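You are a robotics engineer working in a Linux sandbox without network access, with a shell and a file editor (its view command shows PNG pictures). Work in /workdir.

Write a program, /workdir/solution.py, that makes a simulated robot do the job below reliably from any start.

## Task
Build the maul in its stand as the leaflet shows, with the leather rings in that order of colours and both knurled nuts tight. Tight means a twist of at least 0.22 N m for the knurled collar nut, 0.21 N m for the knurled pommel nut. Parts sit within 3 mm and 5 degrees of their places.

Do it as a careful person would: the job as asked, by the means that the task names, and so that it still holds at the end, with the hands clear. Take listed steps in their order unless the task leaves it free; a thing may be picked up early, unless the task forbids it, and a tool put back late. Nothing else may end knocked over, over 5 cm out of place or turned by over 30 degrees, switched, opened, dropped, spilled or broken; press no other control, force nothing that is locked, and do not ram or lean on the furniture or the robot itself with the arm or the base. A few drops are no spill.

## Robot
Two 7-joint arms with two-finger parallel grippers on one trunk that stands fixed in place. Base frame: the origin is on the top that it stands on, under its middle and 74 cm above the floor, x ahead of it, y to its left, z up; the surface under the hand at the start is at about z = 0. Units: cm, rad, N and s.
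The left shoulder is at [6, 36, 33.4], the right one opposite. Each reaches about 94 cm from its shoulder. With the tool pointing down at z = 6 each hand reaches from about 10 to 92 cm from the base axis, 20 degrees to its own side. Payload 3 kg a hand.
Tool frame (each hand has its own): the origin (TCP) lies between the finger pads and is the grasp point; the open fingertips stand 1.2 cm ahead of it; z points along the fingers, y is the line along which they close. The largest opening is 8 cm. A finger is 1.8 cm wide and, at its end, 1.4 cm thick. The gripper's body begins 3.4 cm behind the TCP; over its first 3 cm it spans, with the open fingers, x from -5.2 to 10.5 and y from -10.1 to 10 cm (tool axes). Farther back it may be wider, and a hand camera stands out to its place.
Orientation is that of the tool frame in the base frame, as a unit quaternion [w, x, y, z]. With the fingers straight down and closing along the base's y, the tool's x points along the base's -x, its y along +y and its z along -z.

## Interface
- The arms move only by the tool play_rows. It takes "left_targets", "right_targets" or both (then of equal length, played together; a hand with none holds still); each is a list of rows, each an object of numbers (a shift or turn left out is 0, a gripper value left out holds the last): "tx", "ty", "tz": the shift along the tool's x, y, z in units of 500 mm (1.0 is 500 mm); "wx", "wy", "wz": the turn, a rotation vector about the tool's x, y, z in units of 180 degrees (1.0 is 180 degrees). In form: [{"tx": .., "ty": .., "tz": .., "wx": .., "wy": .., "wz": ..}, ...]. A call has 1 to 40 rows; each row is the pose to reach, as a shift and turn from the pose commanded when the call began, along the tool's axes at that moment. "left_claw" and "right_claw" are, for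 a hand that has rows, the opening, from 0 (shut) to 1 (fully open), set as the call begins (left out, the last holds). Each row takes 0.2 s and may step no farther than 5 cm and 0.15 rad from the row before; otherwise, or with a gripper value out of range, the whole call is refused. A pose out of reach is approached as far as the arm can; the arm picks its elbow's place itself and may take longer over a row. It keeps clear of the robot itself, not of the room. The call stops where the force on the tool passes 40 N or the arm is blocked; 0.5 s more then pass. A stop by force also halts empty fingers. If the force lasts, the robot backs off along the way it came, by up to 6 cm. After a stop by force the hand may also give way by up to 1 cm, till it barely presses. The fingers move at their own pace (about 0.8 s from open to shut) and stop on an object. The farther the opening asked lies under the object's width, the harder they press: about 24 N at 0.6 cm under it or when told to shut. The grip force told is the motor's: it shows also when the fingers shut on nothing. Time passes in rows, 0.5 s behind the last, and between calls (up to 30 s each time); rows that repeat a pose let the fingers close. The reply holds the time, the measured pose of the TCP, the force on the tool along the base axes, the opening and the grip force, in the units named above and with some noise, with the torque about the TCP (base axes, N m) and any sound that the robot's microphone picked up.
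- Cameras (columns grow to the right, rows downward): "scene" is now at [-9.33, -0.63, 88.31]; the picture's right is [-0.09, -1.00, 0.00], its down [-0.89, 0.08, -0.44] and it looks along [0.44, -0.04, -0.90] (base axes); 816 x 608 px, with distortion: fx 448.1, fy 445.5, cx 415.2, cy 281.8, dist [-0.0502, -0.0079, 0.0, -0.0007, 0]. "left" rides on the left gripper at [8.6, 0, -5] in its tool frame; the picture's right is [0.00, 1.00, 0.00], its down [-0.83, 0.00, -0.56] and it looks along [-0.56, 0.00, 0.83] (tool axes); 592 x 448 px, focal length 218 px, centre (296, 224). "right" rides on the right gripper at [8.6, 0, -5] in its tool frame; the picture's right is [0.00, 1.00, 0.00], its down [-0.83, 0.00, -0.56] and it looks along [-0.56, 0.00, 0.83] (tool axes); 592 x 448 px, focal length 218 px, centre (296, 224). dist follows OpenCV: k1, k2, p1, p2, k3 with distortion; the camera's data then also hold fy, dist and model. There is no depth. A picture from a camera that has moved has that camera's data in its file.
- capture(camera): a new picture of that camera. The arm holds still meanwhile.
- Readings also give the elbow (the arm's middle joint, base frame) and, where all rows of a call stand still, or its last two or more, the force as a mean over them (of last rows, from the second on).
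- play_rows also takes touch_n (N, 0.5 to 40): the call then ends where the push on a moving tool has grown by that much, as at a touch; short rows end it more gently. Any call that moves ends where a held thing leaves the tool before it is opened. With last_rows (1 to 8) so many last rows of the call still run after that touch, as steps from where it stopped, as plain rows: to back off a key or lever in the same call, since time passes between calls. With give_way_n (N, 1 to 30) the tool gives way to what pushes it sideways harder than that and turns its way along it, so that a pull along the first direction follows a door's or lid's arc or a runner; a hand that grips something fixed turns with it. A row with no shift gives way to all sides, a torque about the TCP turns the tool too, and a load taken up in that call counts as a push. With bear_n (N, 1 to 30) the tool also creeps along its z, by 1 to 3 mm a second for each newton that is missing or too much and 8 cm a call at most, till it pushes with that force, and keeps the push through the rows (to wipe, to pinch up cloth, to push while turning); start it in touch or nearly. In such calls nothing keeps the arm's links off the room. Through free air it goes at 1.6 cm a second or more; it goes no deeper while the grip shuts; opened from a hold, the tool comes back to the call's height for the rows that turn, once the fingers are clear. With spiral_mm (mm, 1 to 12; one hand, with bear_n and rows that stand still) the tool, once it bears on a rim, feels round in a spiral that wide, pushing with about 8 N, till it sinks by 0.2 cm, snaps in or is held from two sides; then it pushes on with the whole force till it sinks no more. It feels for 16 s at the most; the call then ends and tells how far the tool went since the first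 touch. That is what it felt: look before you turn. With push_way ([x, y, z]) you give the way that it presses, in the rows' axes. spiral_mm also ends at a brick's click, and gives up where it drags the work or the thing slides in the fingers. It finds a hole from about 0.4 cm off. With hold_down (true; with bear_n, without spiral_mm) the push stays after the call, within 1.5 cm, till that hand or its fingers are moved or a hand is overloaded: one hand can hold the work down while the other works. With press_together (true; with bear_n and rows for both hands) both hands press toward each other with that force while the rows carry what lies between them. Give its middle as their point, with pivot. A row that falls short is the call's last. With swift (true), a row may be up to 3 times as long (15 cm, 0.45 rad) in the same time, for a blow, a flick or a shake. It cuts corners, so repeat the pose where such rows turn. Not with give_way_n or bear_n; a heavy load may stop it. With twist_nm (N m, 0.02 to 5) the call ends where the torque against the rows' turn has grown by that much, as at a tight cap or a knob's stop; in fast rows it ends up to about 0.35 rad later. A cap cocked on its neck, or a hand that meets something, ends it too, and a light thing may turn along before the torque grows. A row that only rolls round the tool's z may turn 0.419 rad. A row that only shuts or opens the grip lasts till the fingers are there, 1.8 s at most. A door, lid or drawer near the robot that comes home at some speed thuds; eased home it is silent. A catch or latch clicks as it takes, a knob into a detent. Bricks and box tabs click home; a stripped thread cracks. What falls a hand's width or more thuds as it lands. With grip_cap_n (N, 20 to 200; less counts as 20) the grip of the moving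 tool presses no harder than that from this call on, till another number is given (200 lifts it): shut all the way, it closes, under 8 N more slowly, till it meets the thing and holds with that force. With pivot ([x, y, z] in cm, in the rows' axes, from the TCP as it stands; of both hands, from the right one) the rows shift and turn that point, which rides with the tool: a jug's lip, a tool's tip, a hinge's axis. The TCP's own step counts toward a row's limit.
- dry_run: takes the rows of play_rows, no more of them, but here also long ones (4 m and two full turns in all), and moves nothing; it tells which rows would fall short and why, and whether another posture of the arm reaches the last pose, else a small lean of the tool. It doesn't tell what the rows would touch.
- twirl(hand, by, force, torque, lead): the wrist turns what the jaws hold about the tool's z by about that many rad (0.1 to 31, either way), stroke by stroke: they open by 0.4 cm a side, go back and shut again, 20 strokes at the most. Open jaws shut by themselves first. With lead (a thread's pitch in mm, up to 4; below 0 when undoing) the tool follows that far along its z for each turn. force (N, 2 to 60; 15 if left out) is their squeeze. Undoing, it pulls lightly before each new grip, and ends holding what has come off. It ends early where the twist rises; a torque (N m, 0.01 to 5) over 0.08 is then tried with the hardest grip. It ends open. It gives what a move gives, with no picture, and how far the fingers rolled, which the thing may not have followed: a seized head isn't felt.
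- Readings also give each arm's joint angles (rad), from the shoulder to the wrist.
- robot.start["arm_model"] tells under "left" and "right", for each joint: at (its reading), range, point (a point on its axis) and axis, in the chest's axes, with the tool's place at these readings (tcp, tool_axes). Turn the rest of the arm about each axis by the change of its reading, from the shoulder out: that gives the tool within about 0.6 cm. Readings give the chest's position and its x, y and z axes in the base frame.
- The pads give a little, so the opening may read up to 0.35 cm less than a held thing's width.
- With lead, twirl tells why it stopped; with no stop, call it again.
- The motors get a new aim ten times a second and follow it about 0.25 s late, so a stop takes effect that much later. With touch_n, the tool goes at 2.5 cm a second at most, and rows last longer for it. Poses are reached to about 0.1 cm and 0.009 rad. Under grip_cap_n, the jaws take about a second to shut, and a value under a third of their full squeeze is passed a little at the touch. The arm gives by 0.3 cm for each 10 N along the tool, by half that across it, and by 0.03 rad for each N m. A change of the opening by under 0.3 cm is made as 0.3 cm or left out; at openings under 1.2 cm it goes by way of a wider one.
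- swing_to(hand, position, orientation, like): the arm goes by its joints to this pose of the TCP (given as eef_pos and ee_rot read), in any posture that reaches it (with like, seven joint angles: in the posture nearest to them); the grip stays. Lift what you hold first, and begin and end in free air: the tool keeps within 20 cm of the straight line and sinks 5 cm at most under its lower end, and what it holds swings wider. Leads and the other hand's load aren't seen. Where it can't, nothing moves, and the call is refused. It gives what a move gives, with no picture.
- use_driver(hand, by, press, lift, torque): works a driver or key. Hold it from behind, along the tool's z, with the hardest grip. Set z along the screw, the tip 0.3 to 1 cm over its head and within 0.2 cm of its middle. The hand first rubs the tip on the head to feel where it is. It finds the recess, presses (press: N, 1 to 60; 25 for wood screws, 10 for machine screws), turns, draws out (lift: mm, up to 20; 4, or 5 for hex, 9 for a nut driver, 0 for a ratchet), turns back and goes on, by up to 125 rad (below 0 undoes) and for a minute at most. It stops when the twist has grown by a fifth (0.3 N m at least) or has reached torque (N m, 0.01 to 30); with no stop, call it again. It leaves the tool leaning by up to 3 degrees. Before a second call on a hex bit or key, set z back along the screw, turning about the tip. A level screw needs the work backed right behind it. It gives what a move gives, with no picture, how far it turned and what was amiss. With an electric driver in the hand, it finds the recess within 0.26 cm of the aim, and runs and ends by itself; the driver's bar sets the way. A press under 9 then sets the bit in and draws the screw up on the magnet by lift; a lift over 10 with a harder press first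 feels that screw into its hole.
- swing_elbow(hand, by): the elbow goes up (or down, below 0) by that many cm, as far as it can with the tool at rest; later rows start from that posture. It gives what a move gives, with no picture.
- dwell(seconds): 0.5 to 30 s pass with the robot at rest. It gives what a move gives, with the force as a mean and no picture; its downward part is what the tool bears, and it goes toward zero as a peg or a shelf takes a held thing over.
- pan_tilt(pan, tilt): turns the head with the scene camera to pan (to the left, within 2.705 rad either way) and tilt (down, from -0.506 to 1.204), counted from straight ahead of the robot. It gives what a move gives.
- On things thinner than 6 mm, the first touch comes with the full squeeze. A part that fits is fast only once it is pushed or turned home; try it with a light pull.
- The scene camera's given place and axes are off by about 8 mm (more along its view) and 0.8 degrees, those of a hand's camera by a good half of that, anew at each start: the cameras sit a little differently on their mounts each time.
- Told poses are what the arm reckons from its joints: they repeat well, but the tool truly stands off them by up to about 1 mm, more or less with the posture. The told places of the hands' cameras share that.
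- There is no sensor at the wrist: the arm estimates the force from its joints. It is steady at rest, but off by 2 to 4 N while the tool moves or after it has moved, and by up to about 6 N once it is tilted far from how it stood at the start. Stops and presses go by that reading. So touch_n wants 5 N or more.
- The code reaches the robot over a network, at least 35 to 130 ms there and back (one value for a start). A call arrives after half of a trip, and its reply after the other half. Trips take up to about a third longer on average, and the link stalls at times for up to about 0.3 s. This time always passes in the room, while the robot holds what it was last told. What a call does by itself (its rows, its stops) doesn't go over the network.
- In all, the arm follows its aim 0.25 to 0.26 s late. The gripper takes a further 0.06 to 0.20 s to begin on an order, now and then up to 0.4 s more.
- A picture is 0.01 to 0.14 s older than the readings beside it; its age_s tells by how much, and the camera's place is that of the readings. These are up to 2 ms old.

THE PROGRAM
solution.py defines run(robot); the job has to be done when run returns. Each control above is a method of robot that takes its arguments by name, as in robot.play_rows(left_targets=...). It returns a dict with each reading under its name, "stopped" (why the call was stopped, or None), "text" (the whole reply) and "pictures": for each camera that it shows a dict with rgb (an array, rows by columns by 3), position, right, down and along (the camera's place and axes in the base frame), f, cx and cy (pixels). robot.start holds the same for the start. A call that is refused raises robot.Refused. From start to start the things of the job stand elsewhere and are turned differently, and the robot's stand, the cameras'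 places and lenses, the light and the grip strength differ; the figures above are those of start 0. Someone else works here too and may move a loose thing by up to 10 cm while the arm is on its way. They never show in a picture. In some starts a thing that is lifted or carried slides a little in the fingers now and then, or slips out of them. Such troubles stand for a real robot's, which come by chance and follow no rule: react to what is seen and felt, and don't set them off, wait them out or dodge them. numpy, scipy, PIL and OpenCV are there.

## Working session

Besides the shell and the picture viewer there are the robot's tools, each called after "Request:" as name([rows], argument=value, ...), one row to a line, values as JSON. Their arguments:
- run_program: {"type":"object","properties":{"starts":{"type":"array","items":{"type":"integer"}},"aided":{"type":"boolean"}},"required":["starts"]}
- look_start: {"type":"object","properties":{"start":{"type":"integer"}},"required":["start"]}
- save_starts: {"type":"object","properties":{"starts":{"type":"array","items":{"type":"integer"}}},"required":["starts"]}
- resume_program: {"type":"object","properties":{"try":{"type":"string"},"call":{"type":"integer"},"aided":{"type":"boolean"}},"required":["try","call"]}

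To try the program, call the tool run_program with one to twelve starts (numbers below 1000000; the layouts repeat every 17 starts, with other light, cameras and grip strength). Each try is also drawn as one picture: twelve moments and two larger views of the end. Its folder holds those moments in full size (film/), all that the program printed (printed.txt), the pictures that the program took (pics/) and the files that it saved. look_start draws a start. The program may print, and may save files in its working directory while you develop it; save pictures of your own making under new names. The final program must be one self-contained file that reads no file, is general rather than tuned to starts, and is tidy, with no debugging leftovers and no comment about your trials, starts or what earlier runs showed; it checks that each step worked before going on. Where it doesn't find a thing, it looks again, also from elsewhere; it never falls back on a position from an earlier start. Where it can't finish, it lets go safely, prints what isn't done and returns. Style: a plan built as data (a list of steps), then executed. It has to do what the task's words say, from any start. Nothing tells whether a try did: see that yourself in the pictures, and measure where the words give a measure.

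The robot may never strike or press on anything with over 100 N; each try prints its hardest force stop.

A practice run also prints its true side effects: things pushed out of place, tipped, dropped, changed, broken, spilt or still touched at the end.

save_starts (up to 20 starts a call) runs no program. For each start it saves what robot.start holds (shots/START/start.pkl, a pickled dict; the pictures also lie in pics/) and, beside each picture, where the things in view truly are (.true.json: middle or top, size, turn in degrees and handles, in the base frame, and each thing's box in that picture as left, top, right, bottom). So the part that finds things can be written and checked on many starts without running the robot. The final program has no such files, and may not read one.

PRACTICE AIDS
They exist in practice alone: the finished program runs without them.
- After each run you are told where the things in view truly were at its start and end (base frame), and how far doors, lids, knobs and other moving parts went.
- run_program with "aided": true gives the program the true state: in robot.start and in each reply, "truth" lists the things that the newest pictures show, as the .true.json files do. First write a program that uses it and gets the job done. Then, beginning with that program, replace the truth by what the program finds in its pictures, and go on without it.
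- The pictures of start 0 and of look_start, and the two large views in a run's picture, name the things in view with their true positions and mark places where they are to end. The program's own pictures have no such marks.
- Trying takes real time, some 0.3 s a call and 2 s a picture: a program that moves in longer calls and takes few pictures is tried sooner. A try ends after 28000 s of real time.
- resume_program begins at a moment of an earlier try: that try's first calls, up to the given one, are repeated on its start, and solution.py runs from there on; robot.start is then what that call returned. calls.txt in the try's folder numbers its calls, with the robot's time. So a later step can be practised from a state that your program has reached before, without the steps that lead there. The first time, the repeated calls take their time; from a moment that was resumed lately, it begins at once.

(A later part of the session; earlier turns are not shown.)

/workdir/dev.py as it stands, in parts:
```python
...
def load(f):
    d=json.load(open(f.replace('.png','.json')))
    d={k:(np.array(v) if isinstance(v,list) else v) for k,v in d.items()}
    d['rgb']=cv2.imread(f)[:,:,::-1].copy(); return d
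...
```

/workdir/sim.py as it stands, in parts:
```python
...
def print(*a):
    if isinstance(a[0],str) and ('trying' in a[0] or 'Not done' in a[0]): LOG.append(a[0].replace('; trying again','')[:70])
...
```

```bash
cd /workdir && cat src/0_head.py src/a_geom.py src/b_kin.py src/g_run.py
```

```text
"""Builds the stacked leather maul in its stand. Lengths are in cm, angles in rad."""

from dataclasses import dataclass
from itertools import dropwhile, islice, product

import cv2
import numpy as np
from scipy.ndimage import maximum_filter
from scipy.optimize import least_squares
from scipy.sparse.csgraph import dijkstra
from scipy.spatial.transform import Rotation

# ---------------------------------------------------------------- the parts and the plan


@dataclass(frozen=True)
class Part:
    name: str
    colour: tuple
    profile: tuple  # (radius, height) pairs from the foot upward
    hole: float     # radius of its bore
    grip: float     # height of the grasp point over the foot

    @property
    def radius(self):
        return max(radius for radius, _ in self.profile)

    @property
    def height(self):
        return self.profile[-1][1]

    @property
    def bulk(self):
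        """Radius and height of its body; of the core, that is its foot."""
        return (FOOT_ACROSS / 2, 1.0) if self is CORE else (self.radius, self.height)

    @property
    def falls(self):
        """The angles at which it can come to rest when it has toppled."""
        return [np.pi / 2 + 0.068 * (self is CORE)] + [np.pi] * (self in (COLLAR, POMMEL))

    @property
    def period(self):
        """The turn after which it looks the same, lying on its side."""
        return np.pi if len(self.profile) == 2 else 2 * np.pi

    @property
    def opening(self):
        """An opening of the fingers that clears it."""
        return max(2 * self.radius + 1.4, 3.5)


@dataclass(frozen=True)
class Step:
    action: str
    part: Part = None
    seat: float = 0.0   # height at which the part's foot is to end
    twist: float = 0.0  # N m that count as tight
    pitch: float = 0.0

    @property
    def adds_part(self):
        return self.action in ("insert", "thread")

    @property
    def top(self):
        """How high the stack on the rod reaches after it."""
        return self.seat + self.part.bulk[1]

    def __str__(self):
        return self.action.replace("_", " ") + (f" ({self.part.name})" if self.part else "")


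def leather_ring(shade, *colour):
    return Part(shade + " leather ring", colour, ((1.6, 0), (1.6, 1.0)), 0.43, 1.35)


# A tone is lightness, red over green and green over blue, as log ratios to the bench's mat.
# A colour is a pair of tones: plain, and with the light glancing off it.
MAT = (0, 0, 0), (0.05, 0, 0)
PAPER = (0.8, 0.10, 0.09), (1.2, 0.10, 0.09)
BRASS = (0.25, 0.33, 0.98), (0.85, 0.22, 0.80)
WOOD_TONE = 0.38, 0.30, 0.45
USUAL_LIGHT = 4.2, -0.05, 0.02  # the mat's own tone in a picture with no colour cast

CORE = Part("core", ((0.4, 0.08, 0.07), (1.05, 0.06, 0.05)),
            ((0.55, 1.0), (0.55, 8.6), (0.385, 8.6), (0.385, 20.4)), 0.0, 18.8)
WASHER = Part("brass washer", BRASS, ((2.4, 0), (2.4, 0.8)), 0.62, 1.35)
HEAD = Part("nylon head", ((0.75, 0.10, 0.10), (1.1, 0.08, 0.07)), ((2.6, 0), (2.6, 6.0)), 0.62, 5.2)
COLLAR = Part("collar nut", BRASS, ((1.88, 0), (1.88, 1.05), (1.65, 1.6)), 0.62, 1.35)
BLACK = leather_ring("black", (-0.66, 0.11, 0.09), (-0.25, 0.08, 0.04))
CREAM = leather_ring("cream", (0.55, 0.17, 0.28), (0.72, 0.15, 0.22))
BROWN = leather_ring("brown", (-0.23, 0.55, 0.46), (0.08, 0.39, 0.22))
RED = leather_ring("red", (-0.32, 1.04, 0.13), (0.06, 0.66, 0.05))
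BUTT = Part("butt plate", ((0.7, 0.08, 0.05), (1.05, 0.07, 0.03)), ((1.7, 0), (1.7, 0.8)), 0.43, 1.35)
POMMEL = Part("pommel nut", BRASS,
              ((1.4, 0), (1.4, 1.6), (1.35, 1.77), (1.21, 1.91), (1.01, 2.02), (0.3, 2.2)), 0.43, 1.5)

PLAN = [
    Step("look_around"),
    Step("make_room"),
    Step("insert", CORE, 1.2),
    Step("thread", WASHER, 2.2),
    Step("thread", HEAD, 3.0),
    Step("thread", COLLAR, 10.05),
    Step("tighten_from_the_side", COLLAR, 9.0, twist=0.22, pitch=0.175),
    Step("thread", BLACK, 10.6),
    Step("thread", CREAM, 11.6),
    Step("thread", BROWN, 12.6),
    Step("thread", BROWN, 13.6),
    Step("thread", RED, 14.6),
    Step("thread", BROWN, 15.6),
    Step("thread", BROWN, 16.6),
    Step("thread", CREAM, 17.6),
    Step("thread", BLACK, 18.6),
    Step("thread", BUTT, 19.6),
    Step("thread", POMMEL, 21.05),
    Step("tighten_from_above", POMMEL, 20.4, twist=0.21, pitch=0.125),
]

FOOT_ACROSS, SOCKET_ACROSS, SOCKET_TOP, ROD_TIP = 3.4, 3.48, 2.0, 21.6

# ---------------------------------------------------------------- geometry

UP = np.array([0.0, 0.0, 1.0])
TOOL_DOWN = np.diag([-1.0, 1.0, -1.0])


def rot(vector):
    return Rotation.from_rotvec(vector).as_matrix()


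def rotvec(matrix):
    return Rotation.from_matrix(matrix).as_rotvec()


def tool_axes(yaw, tilt=0.0):
    """Fingers down with the camera looking along yaw; tilt swings the fingers that way."""
    return rot([0, 0, yaw]) @ rot([0, -tilt, 0]) @ TOOL_DOWN


def heading(angle):
    return np.array([np.cos(angle), np.sin(angle), 0.0])


def bearing(vector):
    return float(np.arctan2(vector[1], vector[0]))


def wrap(angle, period=2 * np.pi):
    return (angle + period / 2) % period - period / 2


def at(point, z):
    return np.array([point[0], point[1], z], float)


def unit(vectors):
    return vectors / np.maximum(np.linalg.norm(vectors, axis=-1, keepdims=True), 1e-9)


def righting(direction):
    """The smallest turn that makes a direction point straight up."""
    return rot(unit(np.cross(direction, UP)) * np.arccos(np.clip(direction[..., 2:], -1, 1)))


def gap(a, b):
    """Distance between two points as seen from above."""
    return float(np.hypot(a[0] - b[0], a[1] - b[1]))


def spokes(count):
    angles = np.arange(count) * 2 * np.pi / count
    return np.stack([np.cos(angles), np.sin(angles), np.zeros(count)], 1)


def level_grid(centre, half, step):
    """Points on a level rectangle around a centre, as rows along x and columns along y."""
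    x, y = (step * np.arange(-round(h / step), round(h / step) + 1) for h in np.broadcast_to(half, 2))
    return np.stack(np.meshgrid(x, y, [0.0], indexing="ij"), -1)[:, :, 0] + centre


# ---------------------------------------------------------------- kinematics


class Chain:
    """Kinematics of one arm; every method takes one set of joint angles or a batch of them."""

    def __init__(self, model, chest, chest_axes):
        self.ref = np.array(model["at"])
        self.low, self.high = np.array(model["range"]).T
        self.points = np.array(model["point"]) @ chest_axes + chest
        self.axes = unit(np.array(model["axis"]) @ chest_axes)
        self.tcp = np.array(model["tcp"]) @ chest_axes + chest
        self.tool_ref = (np.array(model["tool_axes"]) @ chest_axes).T
        self.shoulder = self.points[0]
        self.skew = np.cross(np.eye(3), self.axes[:, None])

    def links(self, q):
        """Turn and shift of each link from the reference posture, the fixed base first."""
        angle = (np.asarray(q) - self.ref)[..., None, None]
        own = np.eye(3) + np.sin(angle) * self.skew + (1 - np.cos(angle)) * (self.skew @ self.skew)
        moved = self.points[..., None] - own @ self.points[..., None]
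        turns = np.zeros(angle.shape[:-3] + (8, 3, 3)) + np.eye(3)
        shifts = np.zeros(angle.shape[:-3] + (8, 3, 1))
        for j in range(7):
            turns[..., j + 1, :, :] = turns[..., j, :, :] @ own[..., j, :, :]
            shifts[..., j + 1, :, :] = shifts[..., j, :, :] + turns[..., j, :, :] @ moved[..., j, :, :]
        return turns, shifts[..., 0]

    def tool(self, q):
        turns, shifts = self.links(q)
        return turns[..., 7, :, :] @ self.tcp + shifts[..., 7, :], turns[..., 7, :, :] @ self.tool_ref

    def solve(self, q, pos, axes, rounds):
        """Smallest joint change that brings the tool to a pose; also the miss in cm and the agility."""
        for step in range(rounds + 1):
            turns, shifts = self.links(q)
            tcp = turns[:, 7] @ self.tcp + shifts[:, 7]
            twist = rotvec(axes @ (turns[:, 7] @ self.tool_ref).transpose(0, 2, 1))
            error = np.concatenate([(pos - tcp) / 40, twist], 1)
            spin = (turns[:, :7] @ self.axes[..., None])[..., 0]
            lever = tcp[:, None] - (turns[:, :7] @ self.points[..., None])[..., 0] - shifts[:, :7]
            jacobian = np.concatenate([np.cross(spin, lever) / 40, spin], 2)
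            square = jacobian.transpose(0, 2, 1) @ jacobian
            if step == rounds:
                return q, 40 * np.linalg.norm(error, axis=1), np.sqrt(np.abs(np.linalg.det(square)))
            change = (jacobian @ np.linalg.solve(square + 1e-3 * np.eye(6), error[..., None]))[..., 0]
            q = q + change / np.maximum(1, np.abs(change).max(1, keepdims=True) / 0.4)
            middle = (self.low[6] + self.high[6]) / 2
            if rounds > 10:
                q[:, 6] = middle + wrap(q[:, 6] - middle)
                q[:, :6] = np.clip(q[:, :6], self.low[:6] + 0.15, self.high[:6] - 0.15)

    def slack(self, q):
        """How far the joint nearest to an end stop is from it."""
        return np.minimum(q - self.low, self.high - q).min(-1)

    def seeds(self, pos, count, rng):
        """Elbow-up postures that face each of the given places, from plain to wide-swung."""
        reach = np.repeat(pos - self.shoulder, count, 0)
        spread = np.tile(np.linspace(0, 1, count) ** 0.5, len(pos))[:, None]
        q = rng.uniform(-1, 1, (len(reach), 7)) * spread * [1.4, 0.9, 1.4, 0.6, 1.6, 0.7, 0.0]
        q += [0.0, 0.1, 0.0, 2.2, 0.0, 1.0, -0.8]
        q[:, 0] += np.arctan2(reach[:, 1], reach[:, 0]) * self.axes[0, 2]
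        return q

    def body(self):
        """Balls that wrap the arm in its reference posture, as rows of link, centre and radius."""
        shoulder, _, upper_end, elbow, wrist, _, _ = self.points
        upper = unit(upper_end - shoulder)
        fore = self.axes[4] * np.sign(self.axes[4] @ (wrist - elbow))
        side, hinge, tool = self.axes[1], self.axes[3], self.tool_ref[:, 2]
        bend = self.axes[5] * np.sign(self.axes[0, 2])
        roll = self.tcp + ((wrist - self.tcp) @ tool) * tool
        balls = [(0, at(shoulder, z) + [x, y, 0], r) for x, y, z, r in
                 [(0, 0, 9, 8.9), (0, 0, 1, 8), (-8, 4, 2, 7), (-8, -4, 2, 7), (-6, 0, 8, 7)]]
        balls += [(1, at(shoulder, z), 6.2) for z in (16, 22)]
        for s in (-1, 1):
            balls += [(1, shoulder + s * 7.5 * side, 6.3), (1, shoulder + s * 3.5 * side - 7 * UP, 6.2),
                      (2, shoulder + s * 3.5 * side + 7 * upper, 6.2), (3, elbow + s * 5.5 * hinge, 6.0),
                      (3, (elbow + shoulder + 25 * upper) / 2 + s * 3 * hinge, 6.0),
                      (4, (elbow + wrist - 30 * fore) / 2 + s * 3 * hinge, 6.0)]
        balls += [(2, shoulder + d * upper, 6.2) for d in (13, 19, 25)]
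        balls += [(5, wrist - d * fore + s * bend, r) for d, s, r in
                  [(29, 0, 6.2), (23, 0, 6.2), (18, 3.5, 5.5), (12, 7.5, 4.5), (6, 8.5, 4.5), (0, 7.5, 5.8)]]
        balls += [(6, wrist + 0.5 * bend, 5.6), (6, (wrist + roll) / 2, 5.2)]
        balls += [(6, roll + d * tool, 5.0) for d in (-5, -1, 3, 7)]
        hand = [(0, y, z, 3.1) for y in (-7.8, -4, 0, 4, 7.8) for z in (-6, -9)]
        return balls + self.on_tool(hand + [(-3, 0, -7, 2.75), (0, 6, -13, 3.4), (0, -6, -13, 3.4)])

    def on_tool(self, balls):
        return [(7, self.tcp + self.tool_ref @ ball[:3], ball[3]) for ball in balls]

    def place(self, balls, q):
        """Centres of the balls in each posture, and their radii."""
        link, centres, radii = map(np.array, zip(*balls))
        turns, shifts = self.links(q)
        return np.einsum("...sij,sj->...si", turns[..., link, :, :], centres) + shifts[..., link, :], radii


def ball_gaps(centres, radii, others, other_radii):
    """Smallest gap between two sets of balls, for each posture."""
    square = ((centres ** 2).sum(-1)[..., None] + (others ** 2).sum(-1)[..., None, :]
              - 2 * centres @ np.swapaxes(others, -1, -2))
    return (np.sqrt(np.maximum(square, 0)) - radii[:, None] - other_radii).min((-1, -2))


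def find_way(nodes, free):
    """The nodes that lead from the first node to the second by free steps, with corners cut; or none."""
    costs = ((nodes[:, None] - nodes) ** 2).sum(2) + 0.2
    known = set()
    for _ in range(150):
        before = dijkstra(costs, indices=1, return_predecessors=True)[1]
        if before[0] < 0:
            break
        way = [0]
        while way[-1] != 1:
            way.append(before[way[-1]])
        for a, b in set(zip(way, way[1:])) - known:
            known.add((a, b))
            if not free(nodes[a], nodes[b]):
                costs[a, b] = costs[b, a] = np.inf
        if np.isfinite(costs[way[:-1], way[1:]]).all():
            stops = [0]
            while stops[-1] != 1:
                stops.append(next(b for b in way[::-1] if free(nodes[stops[-1]], nodes[b])))
            return list(nodes[stops[1:]])
    return []


def solid(origin, yaw, faces):
    """A convex body from faces given as (outward normal, a point on the face) in its own axes."""
    turn = rot([0, 0, yaw])
    normals = unit(np.array([face[0] for face in faces], float)) @ turn.T
    points = np.array([face[1] for face in faces], float) @ turn.T + at(origin, 0)
    return normals, (normals * points).sum(1)


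class Room:
    """What the arms keep clear of: upright posts (x, y, radius, top) and convex solids."""

    def __init__(self):
        self.posts = {}
        self.solids = {}

    def gaps(self, centres, radii, ignore=()):
        least = np.full(centres.shape[:-1], 50.0)
        for name, (x, y, radius, top) in self.posts.items():
            if name not in ignore:
                out, over = np.hypot(centres[..., 0] - x, centres[..., 1] - y) - radius, centres[..., 2] - top
                outside = np.hypot(np.maximum(out, 0), np.maximum(over, 0))
                least = np.minimum(least, outside + np.minimum(np.maximum(out, over), 0))
        for name, (normals, offsets) in self.solids.items():
            if name not in ignore:
                least = np.minimum(least, (centres @ normals.T - offsets).max(-1))
        return (least - radii).min(-1)


def run(robot):
    job = Job(robot)
    undone = list(dropwhile(job.carry_out, PLAN))
    job.finish()
    print("Not done: " + ", ".join(map(str, undone)) if undone else "The maul is built.")
```

```bash
cd /workdir && cat src/d_see.py
```

```text
# ---------------------------------------------------------------- outlines
# An outline is an array of edge points and their tangents, shaped (2, points, 3).


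def placed(outline, origin, axes=np.eye(3)):
    points, tangents = outline @ axes.T
    return np.array([points + origin, tangents])


def joined(*outlines):
    return np.concatenate(outlines, 1)


def rim(radius, z, count=48):
    return np.array([radius * spokes(count) + z * UP, np.cross(UP, spokes(count))])


def segment(start, end, spacing=0.25):
    start, end = np.array(start, float), np.array(end, float)
    shares = np.linspace(0.12, 0.88, int(np.linalg.norm(end - start) / spacing) + 1)[:, None]
    return np.array([start + shares * (end - start), np.ones_like(shares) * unit(end - start)])


def hexagon(across, z):
    """A level hexagon with one flat facing along x."""
    side = segment([across / 2, -across / 12 ** 0.5, z], [across / 2, across / 12 ** 0.5, z])
    return joined(*(placed(side, 0, rot(k * np.pi / 3 * UP)) for k in range(6)))


def stand_outline():
    corners = np.array([[1, 1, 0], [-1, 1, 0], [-1, -1, 0], [1, -1, 0]])
    bolts = [placed(rim(0.55, 1.75, 12), corner * [2.2, 4.77, 0]) for corner in corners]
    socket = placed(joined(hexagon(SOCKET_ACROSS, SOCKET_TOP), hexagon(5.4, SOCKET_TOP)), 0, rot(np.pi / 2 * UP))
    return joined(socket, *bolts)


def tip_outline(eye, top):
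    """The threaded tip of the rod: its end, its sides and the lower border of its thread."""
    toward = unit(at(eye, 0))
    side, ahead = 0.4 * np.cross(UP, toward), spokes(32) @ toward
    return joined(rim(0.31, top, 32)[:, ahead < -0.3], rim(0.4, top - 1.35, 32)[:, ahead > 0.3],
                  *(segment(s * side + (top - 1.35) * UP, s * side + top * UP, 0.12) for s in (-1, 1)))


def part_outline(part, eye):
    """The edges of a part that show from the eye, all in the part's own axes."""
    pieces = []
    if part is CORE:
        for edge, end_shows in ((hexagon(FOOT_ACROSS, 0.0), eye[2] < 0), (hexagon(FOOT_ACROSS, 1.0), eye[2] > 1)):
            pieces.append(edge[:, end_shows | (((eye - edge[0]) * np.cross(edge[1], UP)).sum(1) > 0)])
    rims = np.array([rim(radius, z) for radius, z in [(0, part.profile[0][1]), *part.profile, (0, part.height)]])
    slopes = np.diff(rims[:, 0], axis=0)
    normals = unit(np.cross(rims[1:, 1], slopes))
    facing = ((eye - rims[1:, 0]) * normals).sum(-1) > 0
    creased = (normals[:-1] * normals[1:]).sum(-1) < 0.6
    for edge, shows in zip(rims[1:-1], (facing[:-1] != facing[1:]) | facing[:-1] & creased):
        if np.ptp(edge[0, :, 0]) > 2:
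            pieces.append(edge[:, shows])
    for face, spoke in np.argwhere(facing != np.roll(facing, 1, 1)):
        pieces.append(segment(rims[face, 0, spoke], rims[face + 1, 0, spoke], 0.25 + part.height / 60))
    if part is POMMEL:
        pieces.append(rims[2][:, facing[1]])
    if part.hole and (eye[2] < 0 or eye[2] > part.height and part is not POMMEL):
        pieces.append(rim(part.hole, part.height * (eye[2] > 0), 20))
    return joined(*pieces)


# ---------------------------------------------------------------- seeing


def tone(rgb):
    """Lightness, red over green and green over blue, on a scale where the light is an offset."""
    return np.log(np.maximum(rgb, 0) + 4) @ np.array([[1 / 3, 1, 0], [1 / 3, -1, 1], [1 / 3, 0, -1]], np.float32)


def likeness(tones, colour):
    """From 1 where the tones match a colour to 0; vivid colours get more leeway."""
    plain, glancing = np.array(colour)
    leeway = 0.07 + 0.12 * np.hypot(plain[1], plain[2]) + np.array([0.16, 0, 0])
    off, sheen = (tones - plain) / leeway, (glancing - plain) / leeway
    off -= np.clip(off @ sheen / (sheen @ sheen), 0, 1)[..., None] * sheen
    return np.exp(-0.5 * (off ** 2).sum(-1)).astype(np.float32)


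class View:
    """A picture and the pose of its camera, corrected by the way the camera sits on its mount."""

    FINGER_ROW = 286

    def __init__(self, picture, mount=np.zeros(6)):
        self.picture = picture
        self.rgb = np.asarray(picture["rgb"], np.float32)
        left, _, right = np.linalg.svd(np.stack([picture[key] for key in ("right", "down", "along")], 1))
        self.given = np.array(picture["position"]), left @ right
        self.eye, self.axes = self.given
        self.correct(mount)

    def correct(self, mount):
        eye, axes = self.given
        self.eye, self.axes = eye + axes @ mount[:3], axes @ rot(mount[3:])

    def project(self, points):
        lens = self.picture
        local = (points - self.eye) @ self.axes
        flat = local[..., :2] / np.maximum(local[..., 2:], 0.1)
        if "dist" in lens:
            square = np.minimum((flat ** 2).sum(-1, keepdims=True), 2)
            flat = flat * (1 + lens["dist"][0] * square + lens["dist"][1] * square ** 2)
        return flat * [lens["f"], lens.get("fy", lens["f"])] + [lens["cx"] - 0.5, lens["cy"] - 0.5]

    def shows(self, points):
        """Which points lie in the picture, short of a hand's own fingers."""
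        pixels = self.project(points)
        height, width = self.rgb.shape[:2]
        bottom = height - 3 if "dist" in self.picture else self.FINGER_ROW
        return ((pixels > 2) & (pixels < [width - 3, bottom])).all(-1)

    def sample(self, pixels):
        maps = np.clip(pixels, -9, 9999).astype(np.float32).reshape(-1, pixels.shape[-2], 2)
        return cv2.remap(self.rgb, maps, None, cv2.INTER_LINEAR).reshape(*pixels.shape[:-1], 3)

    def tones(self, points):
        return tone(self.sample(self.project(points)))

    def light(self, grid, seen):
        """The tone that the mat would have at each point of a level grid, as told by bare mat and wood."""
        tones = self.tones(grid)
        casts = level_grid(0, 0.28, 0.02).reshape(-1, 3)[:, [2, 0, 1]]
        samples = tones[seen][::seen.sum() // 1000 + 1] - USUAL_LIGHT - casts[:, None]
        votes = sum((np.abs(samples - ground) < [0.7, 0.03, 0.04]).all(-1).sum(1) for ground in (0, WOOD_TONE))
        light = USUAL_LIGHT + casts[np.argmax(votes * (1 - 5 * (casts ** 2).sum(1)))]
        offsets = tones - np.where((tones - light)[..., 1:].sum(-1, keepdims=True) > 0.38, WOOD_TONE, 0)
        for spread in ([0.7, 0.06, 0.09], [0.4, 0.06, 0.09]):
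            bare = seen & (np.abs(offsets - light) < spread).all(-1)
            if bare.sum() > 50:
                light = np.median(offsets[bare], 0)
        blur = 3.0 / gap(grid[0, 0], grid[0, 1])
        weight, shade = (cv2.GaussianBlur(np.float32(bare * values), None, blur)
                         for values in (1, offsets[..., 0] - light[0]))
        return light + (shade / (weight + 0.05))[..., None] * [1, 0, 0]

    def daylight(self, centre, leaflet=None):
        """The same for the whole bench around a place."""
        grid = level_grid(at(centre, 0), 25, 0.5)
        hidden = leaflet.hides(self.eye, grid) if leaflet else np.False_
        return np.median(self.light(grid, self.shows(grid) & ~hidden), (0, 1))

    def normals(self, points, tangents):
        """Pixels of outline points and the directions across the outline there."""
        pixels = self.project(points)
        along = unit(self.project(points + 0.01 * tangents) - pixels)
        return pixels, along[..., ::-1] * [1, -1]

    def contrast(self, points, tangents):
        """From 0 to 1: how plainly the picture has an edge at each outline point."""
        pixels, across = self.normals(points, tangents)
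        colours = np.log([self.sample(pixels + side * across) + 10 for side in (-1, -3, 1, 3)])
        narrow, wide = ((colours[:2] - colours[2:]) ** 2).sum(-1)
        return narrow / (narrow + 0.1 * wide + 0.02)

    def edges(self, outline, reach):
        """The strongest edge within reach pixels across each outline point, and the direction across."""
        pixels, across = self.normals(*outline)
        steps = np.arange(-reach - 1, reach + 1.01, 0.25)
        lines = pixels[:, None] + steps[:, None] * across[:, None]
        colours = sum(self.sample(lines + side * across[:, None, ::-1] * [1, -1]) for side in (-1, 0, 1))
        slope = np.linalg.norm(colours[:, 8:] - colours[:, :-8], axis=2)
        near = np.abs(np.arange(slope.shape[1]) - slope.argmax(1)[:, None]) < 7
        weights = np.maximum(slope - 0.7 * slope.max(1, keepdims=True), 0) * near + 1e-9
        return pixels + (weights @ steps[4:-4] / weights.sum(1))[:, None] * across, across

    def search(self, outline, shifts):
        """The shift at which an outline best meets the picture's edges, and how well."""
        shifts = shifts.reshape(-1, 3)
        scores = self.contrast(outline[0] + shifts[:, None], outline[1]).mean(1)
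        return scores.max(), shifts[scores.argmax()]


def fit(model, guess, spread, reaches=(3, 2, 2)):
    """Refine parameters, known to about their spread, until model's (view, outline) pairs lie on edges.

    Also gives the share of the outline points that then have an edge within a pixel."""
    guess = found = np.array(guess, float)
    for reach in reaches:
        edges = [view.edges(outline, reach) for view, outline in model(found)]

        def misses(values):
            return np.concatenate([((view.project(outline[0]) - pixels) * across).sum(1)
                                   for (view, outline), (pixels, across) in zip(model(values), edges)])

        def costs(values):
            off = misses(values) * 4 / reach
            return np.append(reach / 4 * np.sign(off) * np.log1p(off ** 2) ** 0.5, 0.5 * (values - guess) / spread)

        found = least_squares(costs, found, x_scale=spread, max_nfev=25).x
    return found, float(np.mean(np.abs(misses(found)) < 1))


@dataclass(eq=False)
class Sighting:
    part: Part
    foot: np.ndarray   # where it rests on the bench
    score: float
    yaw: float = 0.0
    fall: float = 0.0  # how far it has toppled toward its yaw

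    @property
    def lies(self):
        return 0 < self.fall < np.pi

    @property
    def size(self):
        """Radius and height of the room that it takes."""
        radius, height = self.part.bulk
        return (np.hypot(radius, height / 2), 2 * radius) if self.lies else (self.part.radius, self.part.height)

    @property
    def pose(self):
        """The middle of the part's own foot, and its axes."""
        radius, height = self.part.bulk
        axes = rot(self.yaw * UP) @ rot([0, self.fall, 0])
        return self.foot + np.abs(axes[2]) @ [radius, 0, height / 2] * UP - height / 2 * axes[:, 2], axes

    def outline(self, view):
        origin, axes = self.pose
        return placed(part_outline(self.part, (view.eye - origin) @ axes), origin, axes)


def sharpen(view, thing):
    """Fit a sighting to a fraction of a pixel."""
    outline = placed(thing.outline(view), -thing.foot)
    found, _ = fit(lambda values: [(view, placed(outline, at(values, 0), rot(values[2] * UP)))],
                   [*thing.foot[:2], 0], np.array([0.5, 0.5, 0.2 if thing.part is CORE or thing.lies else 1e-3]))
    thing.foot, thing.yaw = at(found, 0), thing.yaw + found[2]


def examine(view, part, foot, fall):
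    """The best fits of a part's outline near a place, toppled by the given angle and turned any way."""
    step, leeway = np.linalg.norm(view.eye - foot) / view.picture["f"] * 1.5, 2.4 if part is HEAD else 1.2
    yaws, sparse = np.arange(6) * np.pi / 18 if part is CORE else [0.0], 1
    if 0 < fall < np.pi:
        yaws, sparse = np.arange(0, part.period, 0.03 if part is CORE else 0.15), 3
        leeway += 1.2 * (part is not CORE)
    options = [Sighting(part, foot, 0.0, yaw, fall) for yaw in yaws]
    for thing in options:
        outline = thing.outline(view)
        _, shift = view.search(outline[:, ::sparse], level_grid(0, leeway, max(step, leeway / 12)))
        thing.score, shift = view.search(outline, level_grid(shift, step, step / 3))
        thing.foot = foot + shift
    options.sort(key=lambda thing: -thing.score)
    if not options[0].lies:
        return options[:1]
    best = options[:2] + [thing for thing in options if np.cos(thing.yaw - options[0].yaw) < -0.9][:2]
    for thing in best:
        sharpen(view, thing)
        thing.score = view.contrast(*thing.outline(view)).mean()
    return best


def looks_like(view, thing, light):
    """From 0 to 1: whether it has the part's colour, and a hole where it should have one."""
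    part, (origin, axes) = thing.part, thing.pose
    facing = unit(view.eye - origin) @ axes[:, 2]
    end, middle = (view.tones(placed(rim(r, part.bulk[1] * (facing > 0)), origin, axes)[0])
                   for r in (0.67 * part.bulk[0], 0.25))
    back = view.tones(origin + 2 * part.hole * UP + np.linspace(0.3, 0.7, 20)[:, None] * part.height * axes[:, 2])
    dark = (np.median(end[:, 0]) - np.percentile(middle[:, 0], 20)) / 0.3
    hole = np.clip(2 - dark if part is POMMEL and facing > 0 else dark, 0, 1)
    if part in (CORE, BLACK) or thing.lies and abs(facing) < 0.45:
        hole = 1.0
    return likeness(np.median(back if thing.lies else end, 0) - light, part.colour) ** 0.3 * (0.6 + 0.4 * hole)


def find_parts(view, parts, upset, centre, half, leaflet, least):
    """Sightings of loose parts within a rectangle: patches of their colour that also have their outline.

    The upset ones among them are also sought lying on their side or upside down."""
    step = 0.25
    grid = level_grid(at(centre, 0), half, step)
    light = view.light(grid, view.shows(grid) & ~leaflet.hides(view.eye, grid))
    distance = np.linalg.norm(level_grid(0, 5, step), axis=2)
    sightings = []
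    for part, fall in [(part, fall) for part in parts for fall in [0.0] + part.falls * (part in upset)]:
        radius, height = part.bulk
        tops = grid + (radius if 0 < fall < np.pi else 0.8 * height) * UP
        seen = view.shows(tops) & ~leaflet.hides(view.eye, tops)
        inside, around = distance < radius, (distance > radius + 0.8) & (distance < radius + 1.8)
        kernel = np.float32(inside / inside.sum() - 0.7 * around / around.sum())
        patch = cv2.filter2D(likeness(view.tones(tops) - light, part.colour) * seen, -1, kernel)
        peaks = np.argwhere((patch == maximum_filter(patch, 13)) & (patch > 0.12) & seen)
        for cell in sorted(map(tuple, peaks), key=lambda cell: -patch[cell])[:9]:
            for sighting in examine(view, part, grid[cell], fall):
                sighting.score *= looks_like(view, sighting, light[cell]) * (0.95 if fall else 1)
                sightings.append(sighting)
    kept = []
    for sighting in sorted(sightings, key=lambda sighting: -sighting.score):
        if sighting.score > least and all(gap(sighting.foot, other.foot) > 2.6 for other in kept):
            kept.append(sighting)
    return kept


def find_stand(view, centre, half):
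    """Where the stand is: all green, with mat and no paper around it; or None."""
    step = 0.4
    grid = level_grid(at(centre, 1.5), half, step)
    seen = view.shows(grid)
    tones = view.tones(grid) - view.light(grid, seen)
    size = np.abs(level_grid(0, 9, step))[..., :2]
    inside, near, far = ((size < np.add([3.3, 5.7], margin)).all(-1) for margin in (0, 1, 3))

    def share(image, mask):
        return cv2.filter2D(np.float32(image * seen), -1, np.float32(mask / mask.sum()))

    green = np.clip(-10 * tones[..., 1] - 0.6, 0, 1)
    score = share(green, inside) - share(green + likeness(tones, PAPER), far & ~near)
    score *= np.minimum(2.5 * share(likeness(tones, MAT), far & ~near), 1)
    cell = np.unravel_index(score.argmax(), score.shape)
    return at(grid[cell], 0) if score[cell] > 0.45 else None


def calibrate(views, mount, stand, leeway, known=False):
    """How a camera sits on its mount, where the stand is, and how well the views bear that out."""
    outline = stand_outline()

    def model(values):
        for view in views:
            view.correct(values[:6])
        return [(view, placed(outline, values[6:9], rot(values[9] * UP))) for view in views]

    def misses(values):
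        pixels = [view.project(shape[0]) - mark for (view, shape), mark in zip(model(values), marks)]
        return np.append(np.concatenate(pixels) / 10, (values - guess) / spread)

    guess = np.array([*mount, *stand, 0.0])
    spread = np.array([0.6] * 3 + [0.015] * 3 + ([0.01] * 4 if known else [3, 3, 0.01, 0.01]))
    shifts = level_grid(0, leeway, 0.15)
    marks = [view.project(shape[0] + view.search(shape, shifts)[1]) for view, shape in model(guess)]
    found, quality = fit(model, least_squares(misses, guess, x_scale=spread, loss="soft_l1").x, spread, (3, 3, 2, 2))
    return found[:6], at(found[6:8], 0), quality


@dataclass
class Leaflet:
    """The leaning board of instructions, whose drawings must not be taken for parts."""

    edge: np.ndarray  # middle of its lower edge
    yaw: float

    HALF_WIDTH, LENGTH, LEAN = 21.0, 30.6, np.pi / 6

    @property
    def axes(self):
        """Into the board, along its lower edge, and up its slope."""
        return rot(self.yaw * UP) @ rot([0, self.LEAN, 0])

    def hides(self, eye, points):
        eye, points = (eye - self.edge) @ self.axes, (points - self.edge) @ self.axes
        share = eye[0] / np.where(points[..., 0] == eye[0], 1e-6, eye[0] - points[..., 0])
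        _, side, up = np.moveaxis(eye + share[..., None] * (points - eye), -1, 0)
        return (share > 0) & (share < 1) & (np.abs(side) < self.HALF_WIDTH + 0.5) & (up > -1) & (up < self.LENGTH + 1)

    def border(self, margin):
        """Points that lie a margin inside the board's lower edge and the lower ends of its sides."""
        side = self.HALF_WIDTH - margin
        points = [(0, y, margin) for y in np.linspace(-19, 19, 14)]
        points += [(0, y, z) for y in (-side, side) for z in np.linspace(2, 10, 5)]
        return np.array(points) @ self.axes.T + self.edge


def find_leaflet(view, stand):
    """The leaflet behind the stand: paper inside its border and none outside."""
    light = view.daylight(stand)
    places = level_grid(stand + [16, 0, 0], (9, 18), 0.4).reshape(-1, 3)
    options = []
    for yaw in np.linspace(-0.2, 0.2, 17):
        inside, outside = (likeness(view.tones(Leaflet(places[:, None], yaw).border(margin)) - light, PAPER).mean(1)
                           for margin in (0.4, -0.4))
        options.append((np.max(inside - outside), Leaflet(places[np.argmax(inside - outside)], yaw)))
    score, leaflet = max(options, key=lambda option: option[0])
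    return leaflet if score > 0.15 else None


def find_core_shift(view, foot, axes, shifts):
    """At which shift along its axis the core's tip shows, and how plainly: its sides end there, in an arc."""
    toward = unit(at((view.eye - foot) @ axes, 0))
    side, top = 0.4 * np.cross(UP, toward), CORE.height + 0.1
    arc = rim(0.31, top, 32)[:, spokes(32) @ toward < -0.3]
    below, above = (joined(*(segment(s * side + z * UP, s * side + (z + 0.5) * UP, 0.06) for s in (-1, 1)))
                    for z in (top - 0.7, top))
    moves = (shifts[:, None, None] * UP + np.linspace(-0.4, 0.4, 17)[:, None] * side)[:, :, None] @ axes.T
    scores = sum(sign * view.contrast(points + moves, tangents).mean(-1)
                 for sign, (points, tangents) in zip((1, 1, -1), (placed(o, foot, axes) for o in (arc, below, above))))
    scores = scores.max(1) - 0.2 * np.abs(shifts)
    return shifts[scores.argmax()], scores.max()


def find_held(view, part, foot, axes, tcp, tool, standing):
    """The pose of a part between the fingers, where it may have slid or swung from the pose expected.

    One picture cannot tell a slide downward from one toward the camera. So a part that still stands on the
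    bench is taken to have slid level, and a lifted one downward."""
    if part is CORE:
        outline, play = hexagon(FOOT_ACROSS, 1.0), np.full(3, 0.002)
        if not standing:
            foot = foot + find_core_shift(view, foot, axes, np.arange(-1.2, 0.01, 0.04))[0] * axes[:, 2]
    else:
        outline = part_outline(part, (view.eye - foot) @ axes)
        play = np.array([0.3, 0.1, 0.002] if standing else [0.002, 0.1, 0.3])
    ways = np.array([np.cross(tool[:, 1], UP), tool[:, 1], UP])

    def pose(values):
        turn = rot(values[3] * tool[:, 1])
        return tcp + turn @ (foot - tcp) + values[:3] @ ways, turn @ axes @ rot(values[4] * UP)

    def model(values):
        return [(view, placed(outline * (1 + values[5] * (1 - UP)), *pose(values)))]

    shares = level_grid([0 if standing else -2, 0, 0], 0 if part is CORE else (2.4, 2), 0.2).reshape(-1, 3)
    slides = (shares[:, [0, 1, 0]] * play) @ ways
    options = []
    for swing in np.linspace(-0.45, 0.45, 2 * round(4 * part.grip) + 1):
        score, shift = view.search(model(np.array([0, 0, 0, swing, 0, 0]))[0][1], slides)
        options.append((score - 0.1 * abs(swing) - 0.03 * np.linalg.norm(shift), [*(ways @ shift), swing, 0, 0]))
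    _, guess = max(options, key=lambda option: option[0])
    spread = np.array([*np.maximum(play, [0, 0.03, 0]), 0.1, 0.01 if part is CORE else 1e-3, 0.03])
    return pose(fit(model, guess, spread)[0])


def find_axis(view, outline, axis):
    """Where an outline that belongs on the maul's axis shows, close to where it is expected."""
    _, shift = view.search(placed(outline, axis), level_grid(0, 0.27, 0.03))
    found, _ = fit(lambda values: [(view, placed(outline, at(values, 0)))], (axis + shift)[:2], np.full(2, 0.03), [1.5])
    return at(found, 0)


def find_gap(view, nut, seat):
    """How high a nut on the rod stands over its seat; None if it does not show."""
    outline = placed(part_outline(nut, view.eye - seat - 0.5 * UP), seat)
    aside = np.linspace(-0.2, 0.2, 9)[:, None, None] * unit(np.cross(UP, view.eye - seat))
    _, shift = view.search(outline, aside + np.arange(-0.3, 1.5, 0.04)[:, None] * UP)
    found, quality = fit(lambda values: [(view, placed(outline, values))], shift, np.array([0.01, 0.01, 0.3]), (2, 1.5))
    return found[2] if quality > 0.4 else None


def sits_at(view, part, foot, leaflet):
    """Whether a view from above shows a part at a place on the maul's axis, by its far edge and its colour."""
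    if part is CORE:
        shift, score = find_core_shift(view, foot, np.eye(3), np.arange(-0.2, 1.0, 0.04))
        print("sits", shift, score)  # DEV
        return shift < 0.45 and score > 0.9
    eye = view.eye - foot
    outline = part_outline(part, eye)
    far = (outline[0] @ unit(at(eye, 0)) < 0.2 * part.radius) & (outline[0, :, 2] > part.height / 2)
    beside_rod = np.abs(outline[0] @ unit(np.cross(UP, eye))) > 0.65
    edge, shift = view.search(placed(outline[:, far & beside_rod], foot), level_grid(0, 0.2, 0.04))
    colour = looks_like(view, Sighting(part, foot + shift, edge), view.daylight(foot, leaflet))
    print("sits", edge, colour)  # DEV
    return edge > 0.55 and colour > 0.4
```

```bash
cd /workdir && ls runs/061_start321 runs/061_start321/film | head -40; cat runs/061_start321/printed.txt | cut -c1-200 | head -30; wc -l runs/061_start321/calls.txt; ls runs/061_start321/pics | wc -l
```

```text
runs/061_start321:
calls.txt
film
film.png
pics
printed.txt
solution.py

runs/061_start321/film:
00_0s.png
01_50s.png
02_83s.png
03_140s.png
04_201s.png
05_307s.png
06_432s.png
07_628s.png
08_737s.png
09_911s.png
10_1070s.png
11_1281s.png
the nylon head is not where it was seen; trying again
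The maul is built.
709 runs/061_start321/calls.txt
222
```

View /workdir/runs/061_start321/film.png

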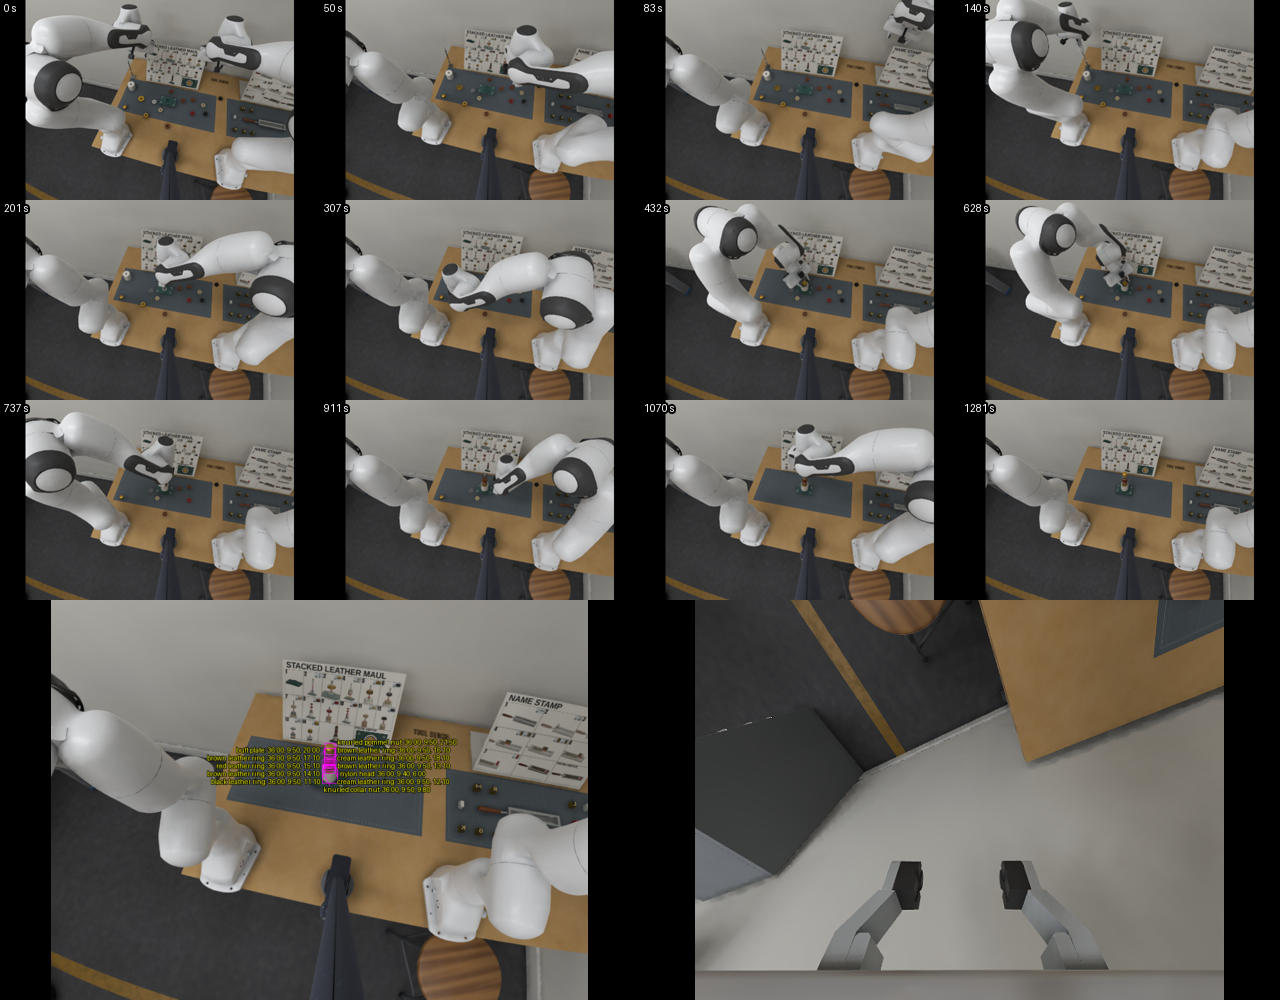

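```bash
cd /workdir && sed -n 1,12p runs/061_start321/calls.txt | cut -c1-260; echo ...; grep -n -i "thud\|sound\|click" runs/061_start321/calls.txt | cut -c1-300 | head -20
```

```text
1 1.2 s play_rows
2 2.4 s play_rows
3 4.9 s swing_to
4 8.0 s swing_to
5 9.2 s swing_to
6 11.2 s swing_to
7 12.3 s pan_tilt
8 12.4 s capture
9 15.2 s swing_to
10 17.7 s swing_to
11 19.2 s swing_to
12 19.3 s capture
...
```

```bash
cd /workdir; ls runs/061_start321/pics | head -130 | tr '\n' ' '; python3 - <<'E'
import json,glob
for f in sorted(glob.glob('runs/061_start321/pics/*.json'))[:70]:
    j=json.load(open(f)); print(f.split('/')[-1], [round(x,1) for x in j.get('position',[0,0,0])], end=' | ')
E
```

```text
000_left.json 000_left.png 000_right.json 000_right.png 000_scene.json 000_scene.png 009_scene.json 009_scene.png 014_left.json 014_left.png 017_left.json 017_left.png 020_left.json 020_left.png 022_left.json 022_left.png 024_left.json 024_left.png 031_right.json 031_right.png 034_right.json 034_right.png 036_right.json 036_right.png 039_right.json 039_right.png 041_right.json 041_right.png 049_scene.json 049_scene.png 059_right.json 059_right.png 065_right.json 065_right.png 079_left.json 079_left.png 085_left.json 085_left.png 091_left.json 091_left.png 095_left.json 095_left.png 100_left.json 100_left.png 105_left.json 105_left.png 107_left.json 107_left.png 113_left.json 113_left.png 126_right.json 126_right.png 129_right.json 129_right.png 135_right.json 135_right.png 140_right.json 140_right.png 146_right.json 146_right.png 157_left.json 157_left.png 161_left.json 161_left.png 167_scene.json 167_scene.png 172_left.json 172_left.png 175_left.json 175_left.png 181_left.json 181_left.png 189_left.json 189_left.png 195_left.json 195_left.png 206_right.json 206_right.png 209_right.json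 209_right.png 214_right.json 214_right.png 220_right.json 220_right.png 225_right.json 225_right.png 237_left.json 237_left.png 308_left.json 308_left.png 434_left.json 434_left.png 441_left.json 441_left.png 444_left.json 444_left.png 450_left.json 450_left.png 454_left.json 454_left.png 459_left.json 459_left.png 463_left.json 463_left.png 466_left.json 466_left.png 471_left.json 471_left.png 475_left.json 475_left.png 481_left.json 481_left.png 492_right.json 492_right.png 495_right.json 495_right.png 500_right.json 500_right.png 506_right.json 506_right.png 511_right.json 511_right.png 517_right.json 517_right.png 520_right.json 520_right.png 525_right.json 525_right.png 530_right.json 530_right.png 000_left.json [39.5, 31.5, 36.7] | 000_right.json [41.3, -13.5, 37.0] | 000_scene.json [-8.8, 1.9, 89.0] | 009_scene.json [-9.4, 1.6, 88.4] | 014_left.json [31.1, 23.9, 34.5] | 017_left.json [21.6, 2.3, 34.5] | 020_left.json [47.2, 13.4, 34.5] | 022_left.json [47.4, 5.6, 34.5] | 024_left.json [29.9, 21.7, 34.4] | 031_right.json [31.1, -5.1, 34.6] | 034_right.json [37.0, -11.9, 34.6] | 036_right.json [44.1, 20.7, 34.6] | 039_right.json [25.5, 21.4, 34.6] | 041_right.json [24.7, 1.7, 34.5] | 049_scene.json [-9.4, 1.4, 88.4] | 059_right.json [30.4, 6.1, 13.1] | 065_right.json [42.0, 6.4, 13.2] | 079_left.json [30.4, 12.8, 12.9] | 085_left.json [42.0, 12.6, 13.0] | 091_left.json [47.1, 50.4, 37.4] | 095_left.json [47.1, 50.1, 28.3] | 100_left.json [47.1, 50.3, 23.8] | 105_left.json [38.7, 17.8, 34.8] | 107_left.json [38.7, 17.9, 26.8] | 113_left.json [38.8, 17.7, 31.5] | 126_right.json [29.5, 22.0, 19.9] | 129_right.json [29.4, 21.9, 11.0] | 135_right.json [29.4, 21.9, 6.5] | 140_right.json [36.2, 0.8, 31.4] | 146_right.json [36.1, 0.7, 31.6] | 157_left.json [41.1, 31.0, 23.6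] | 161_left.json [41.0, 31.0, 14.7] | 167_scene.json [-9.4, 1.4, 88.4] | 172_left.json [31.2, 36.5, 23.7] | 175_left.json [31.1, 36.5, 14.7] | 181_left.json [31.1, 36.5, 10.2] | 189_left.json [36.0, 18.2, 37.2] | 195_left.json [36.0, 18.3, 31.4] | 206_right.json [25.9, 14.5, 19.9] | 209_right.json [25.9, 14.4, 10.9] | 214_right.json [25.8, 14.4, 6.5] | 220_right.json [38.4, 1.2, 30.8] | 225_right.json [38.3, 1.1, 31.7] | 237_left.json [40.6, 17.5, 9.9] | 308_left.json [40.7, 17.4, 9.9] | 434_left.json [40.6, 17.3, 9.9] | 441_left.json [40.7, -14.0, 19.8] | 444_left.json [40.5, -14.1, 10.8] | 450_left.json [40.4, -14.1, 6.3] | 454_left.json [36.1, 18.2, 30.4] | 459_left.json [36.1, 18.1, 31.5] | 463_left.json [39.4, -7.5, 19.8] | 466_left.json [39.3, -7.6, 10.8] | 471_left.json [39.4, -7.6, 6.3] | 475_left.json [36.1, 18.2, 30.4] | 481_left.json [36.0, 18.0, 31.5] | 492_right.json [25.4, 9.9, 20.1] | 495_right.json [25.4, 9.8, 11.0] | 500_right.json [25.4, 9.8, 6.5] | 506_right.json [42.3, 15.5, 30.5] | 511_right.json [42.2, 15.6, 31.6] | 517_right.json [51.6, 15.2, 20.0] | 520_right.json [51.5, 15.1, 11.0] | 525_right.json [51.5, 15.2, 6.5] | 530_right.json [40.5, 16.8, 30.6] | 535_right.json [40.4, 16.8, 31.6] | 547_left.json [37.3, -3.3, 19.8] | 550_left.json [37.3, -3.3, 10.8] | 555_left.json [37.3, -3.3, 6.4] | 560_left.json [36.1, 18.2, 30.3] | 
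```

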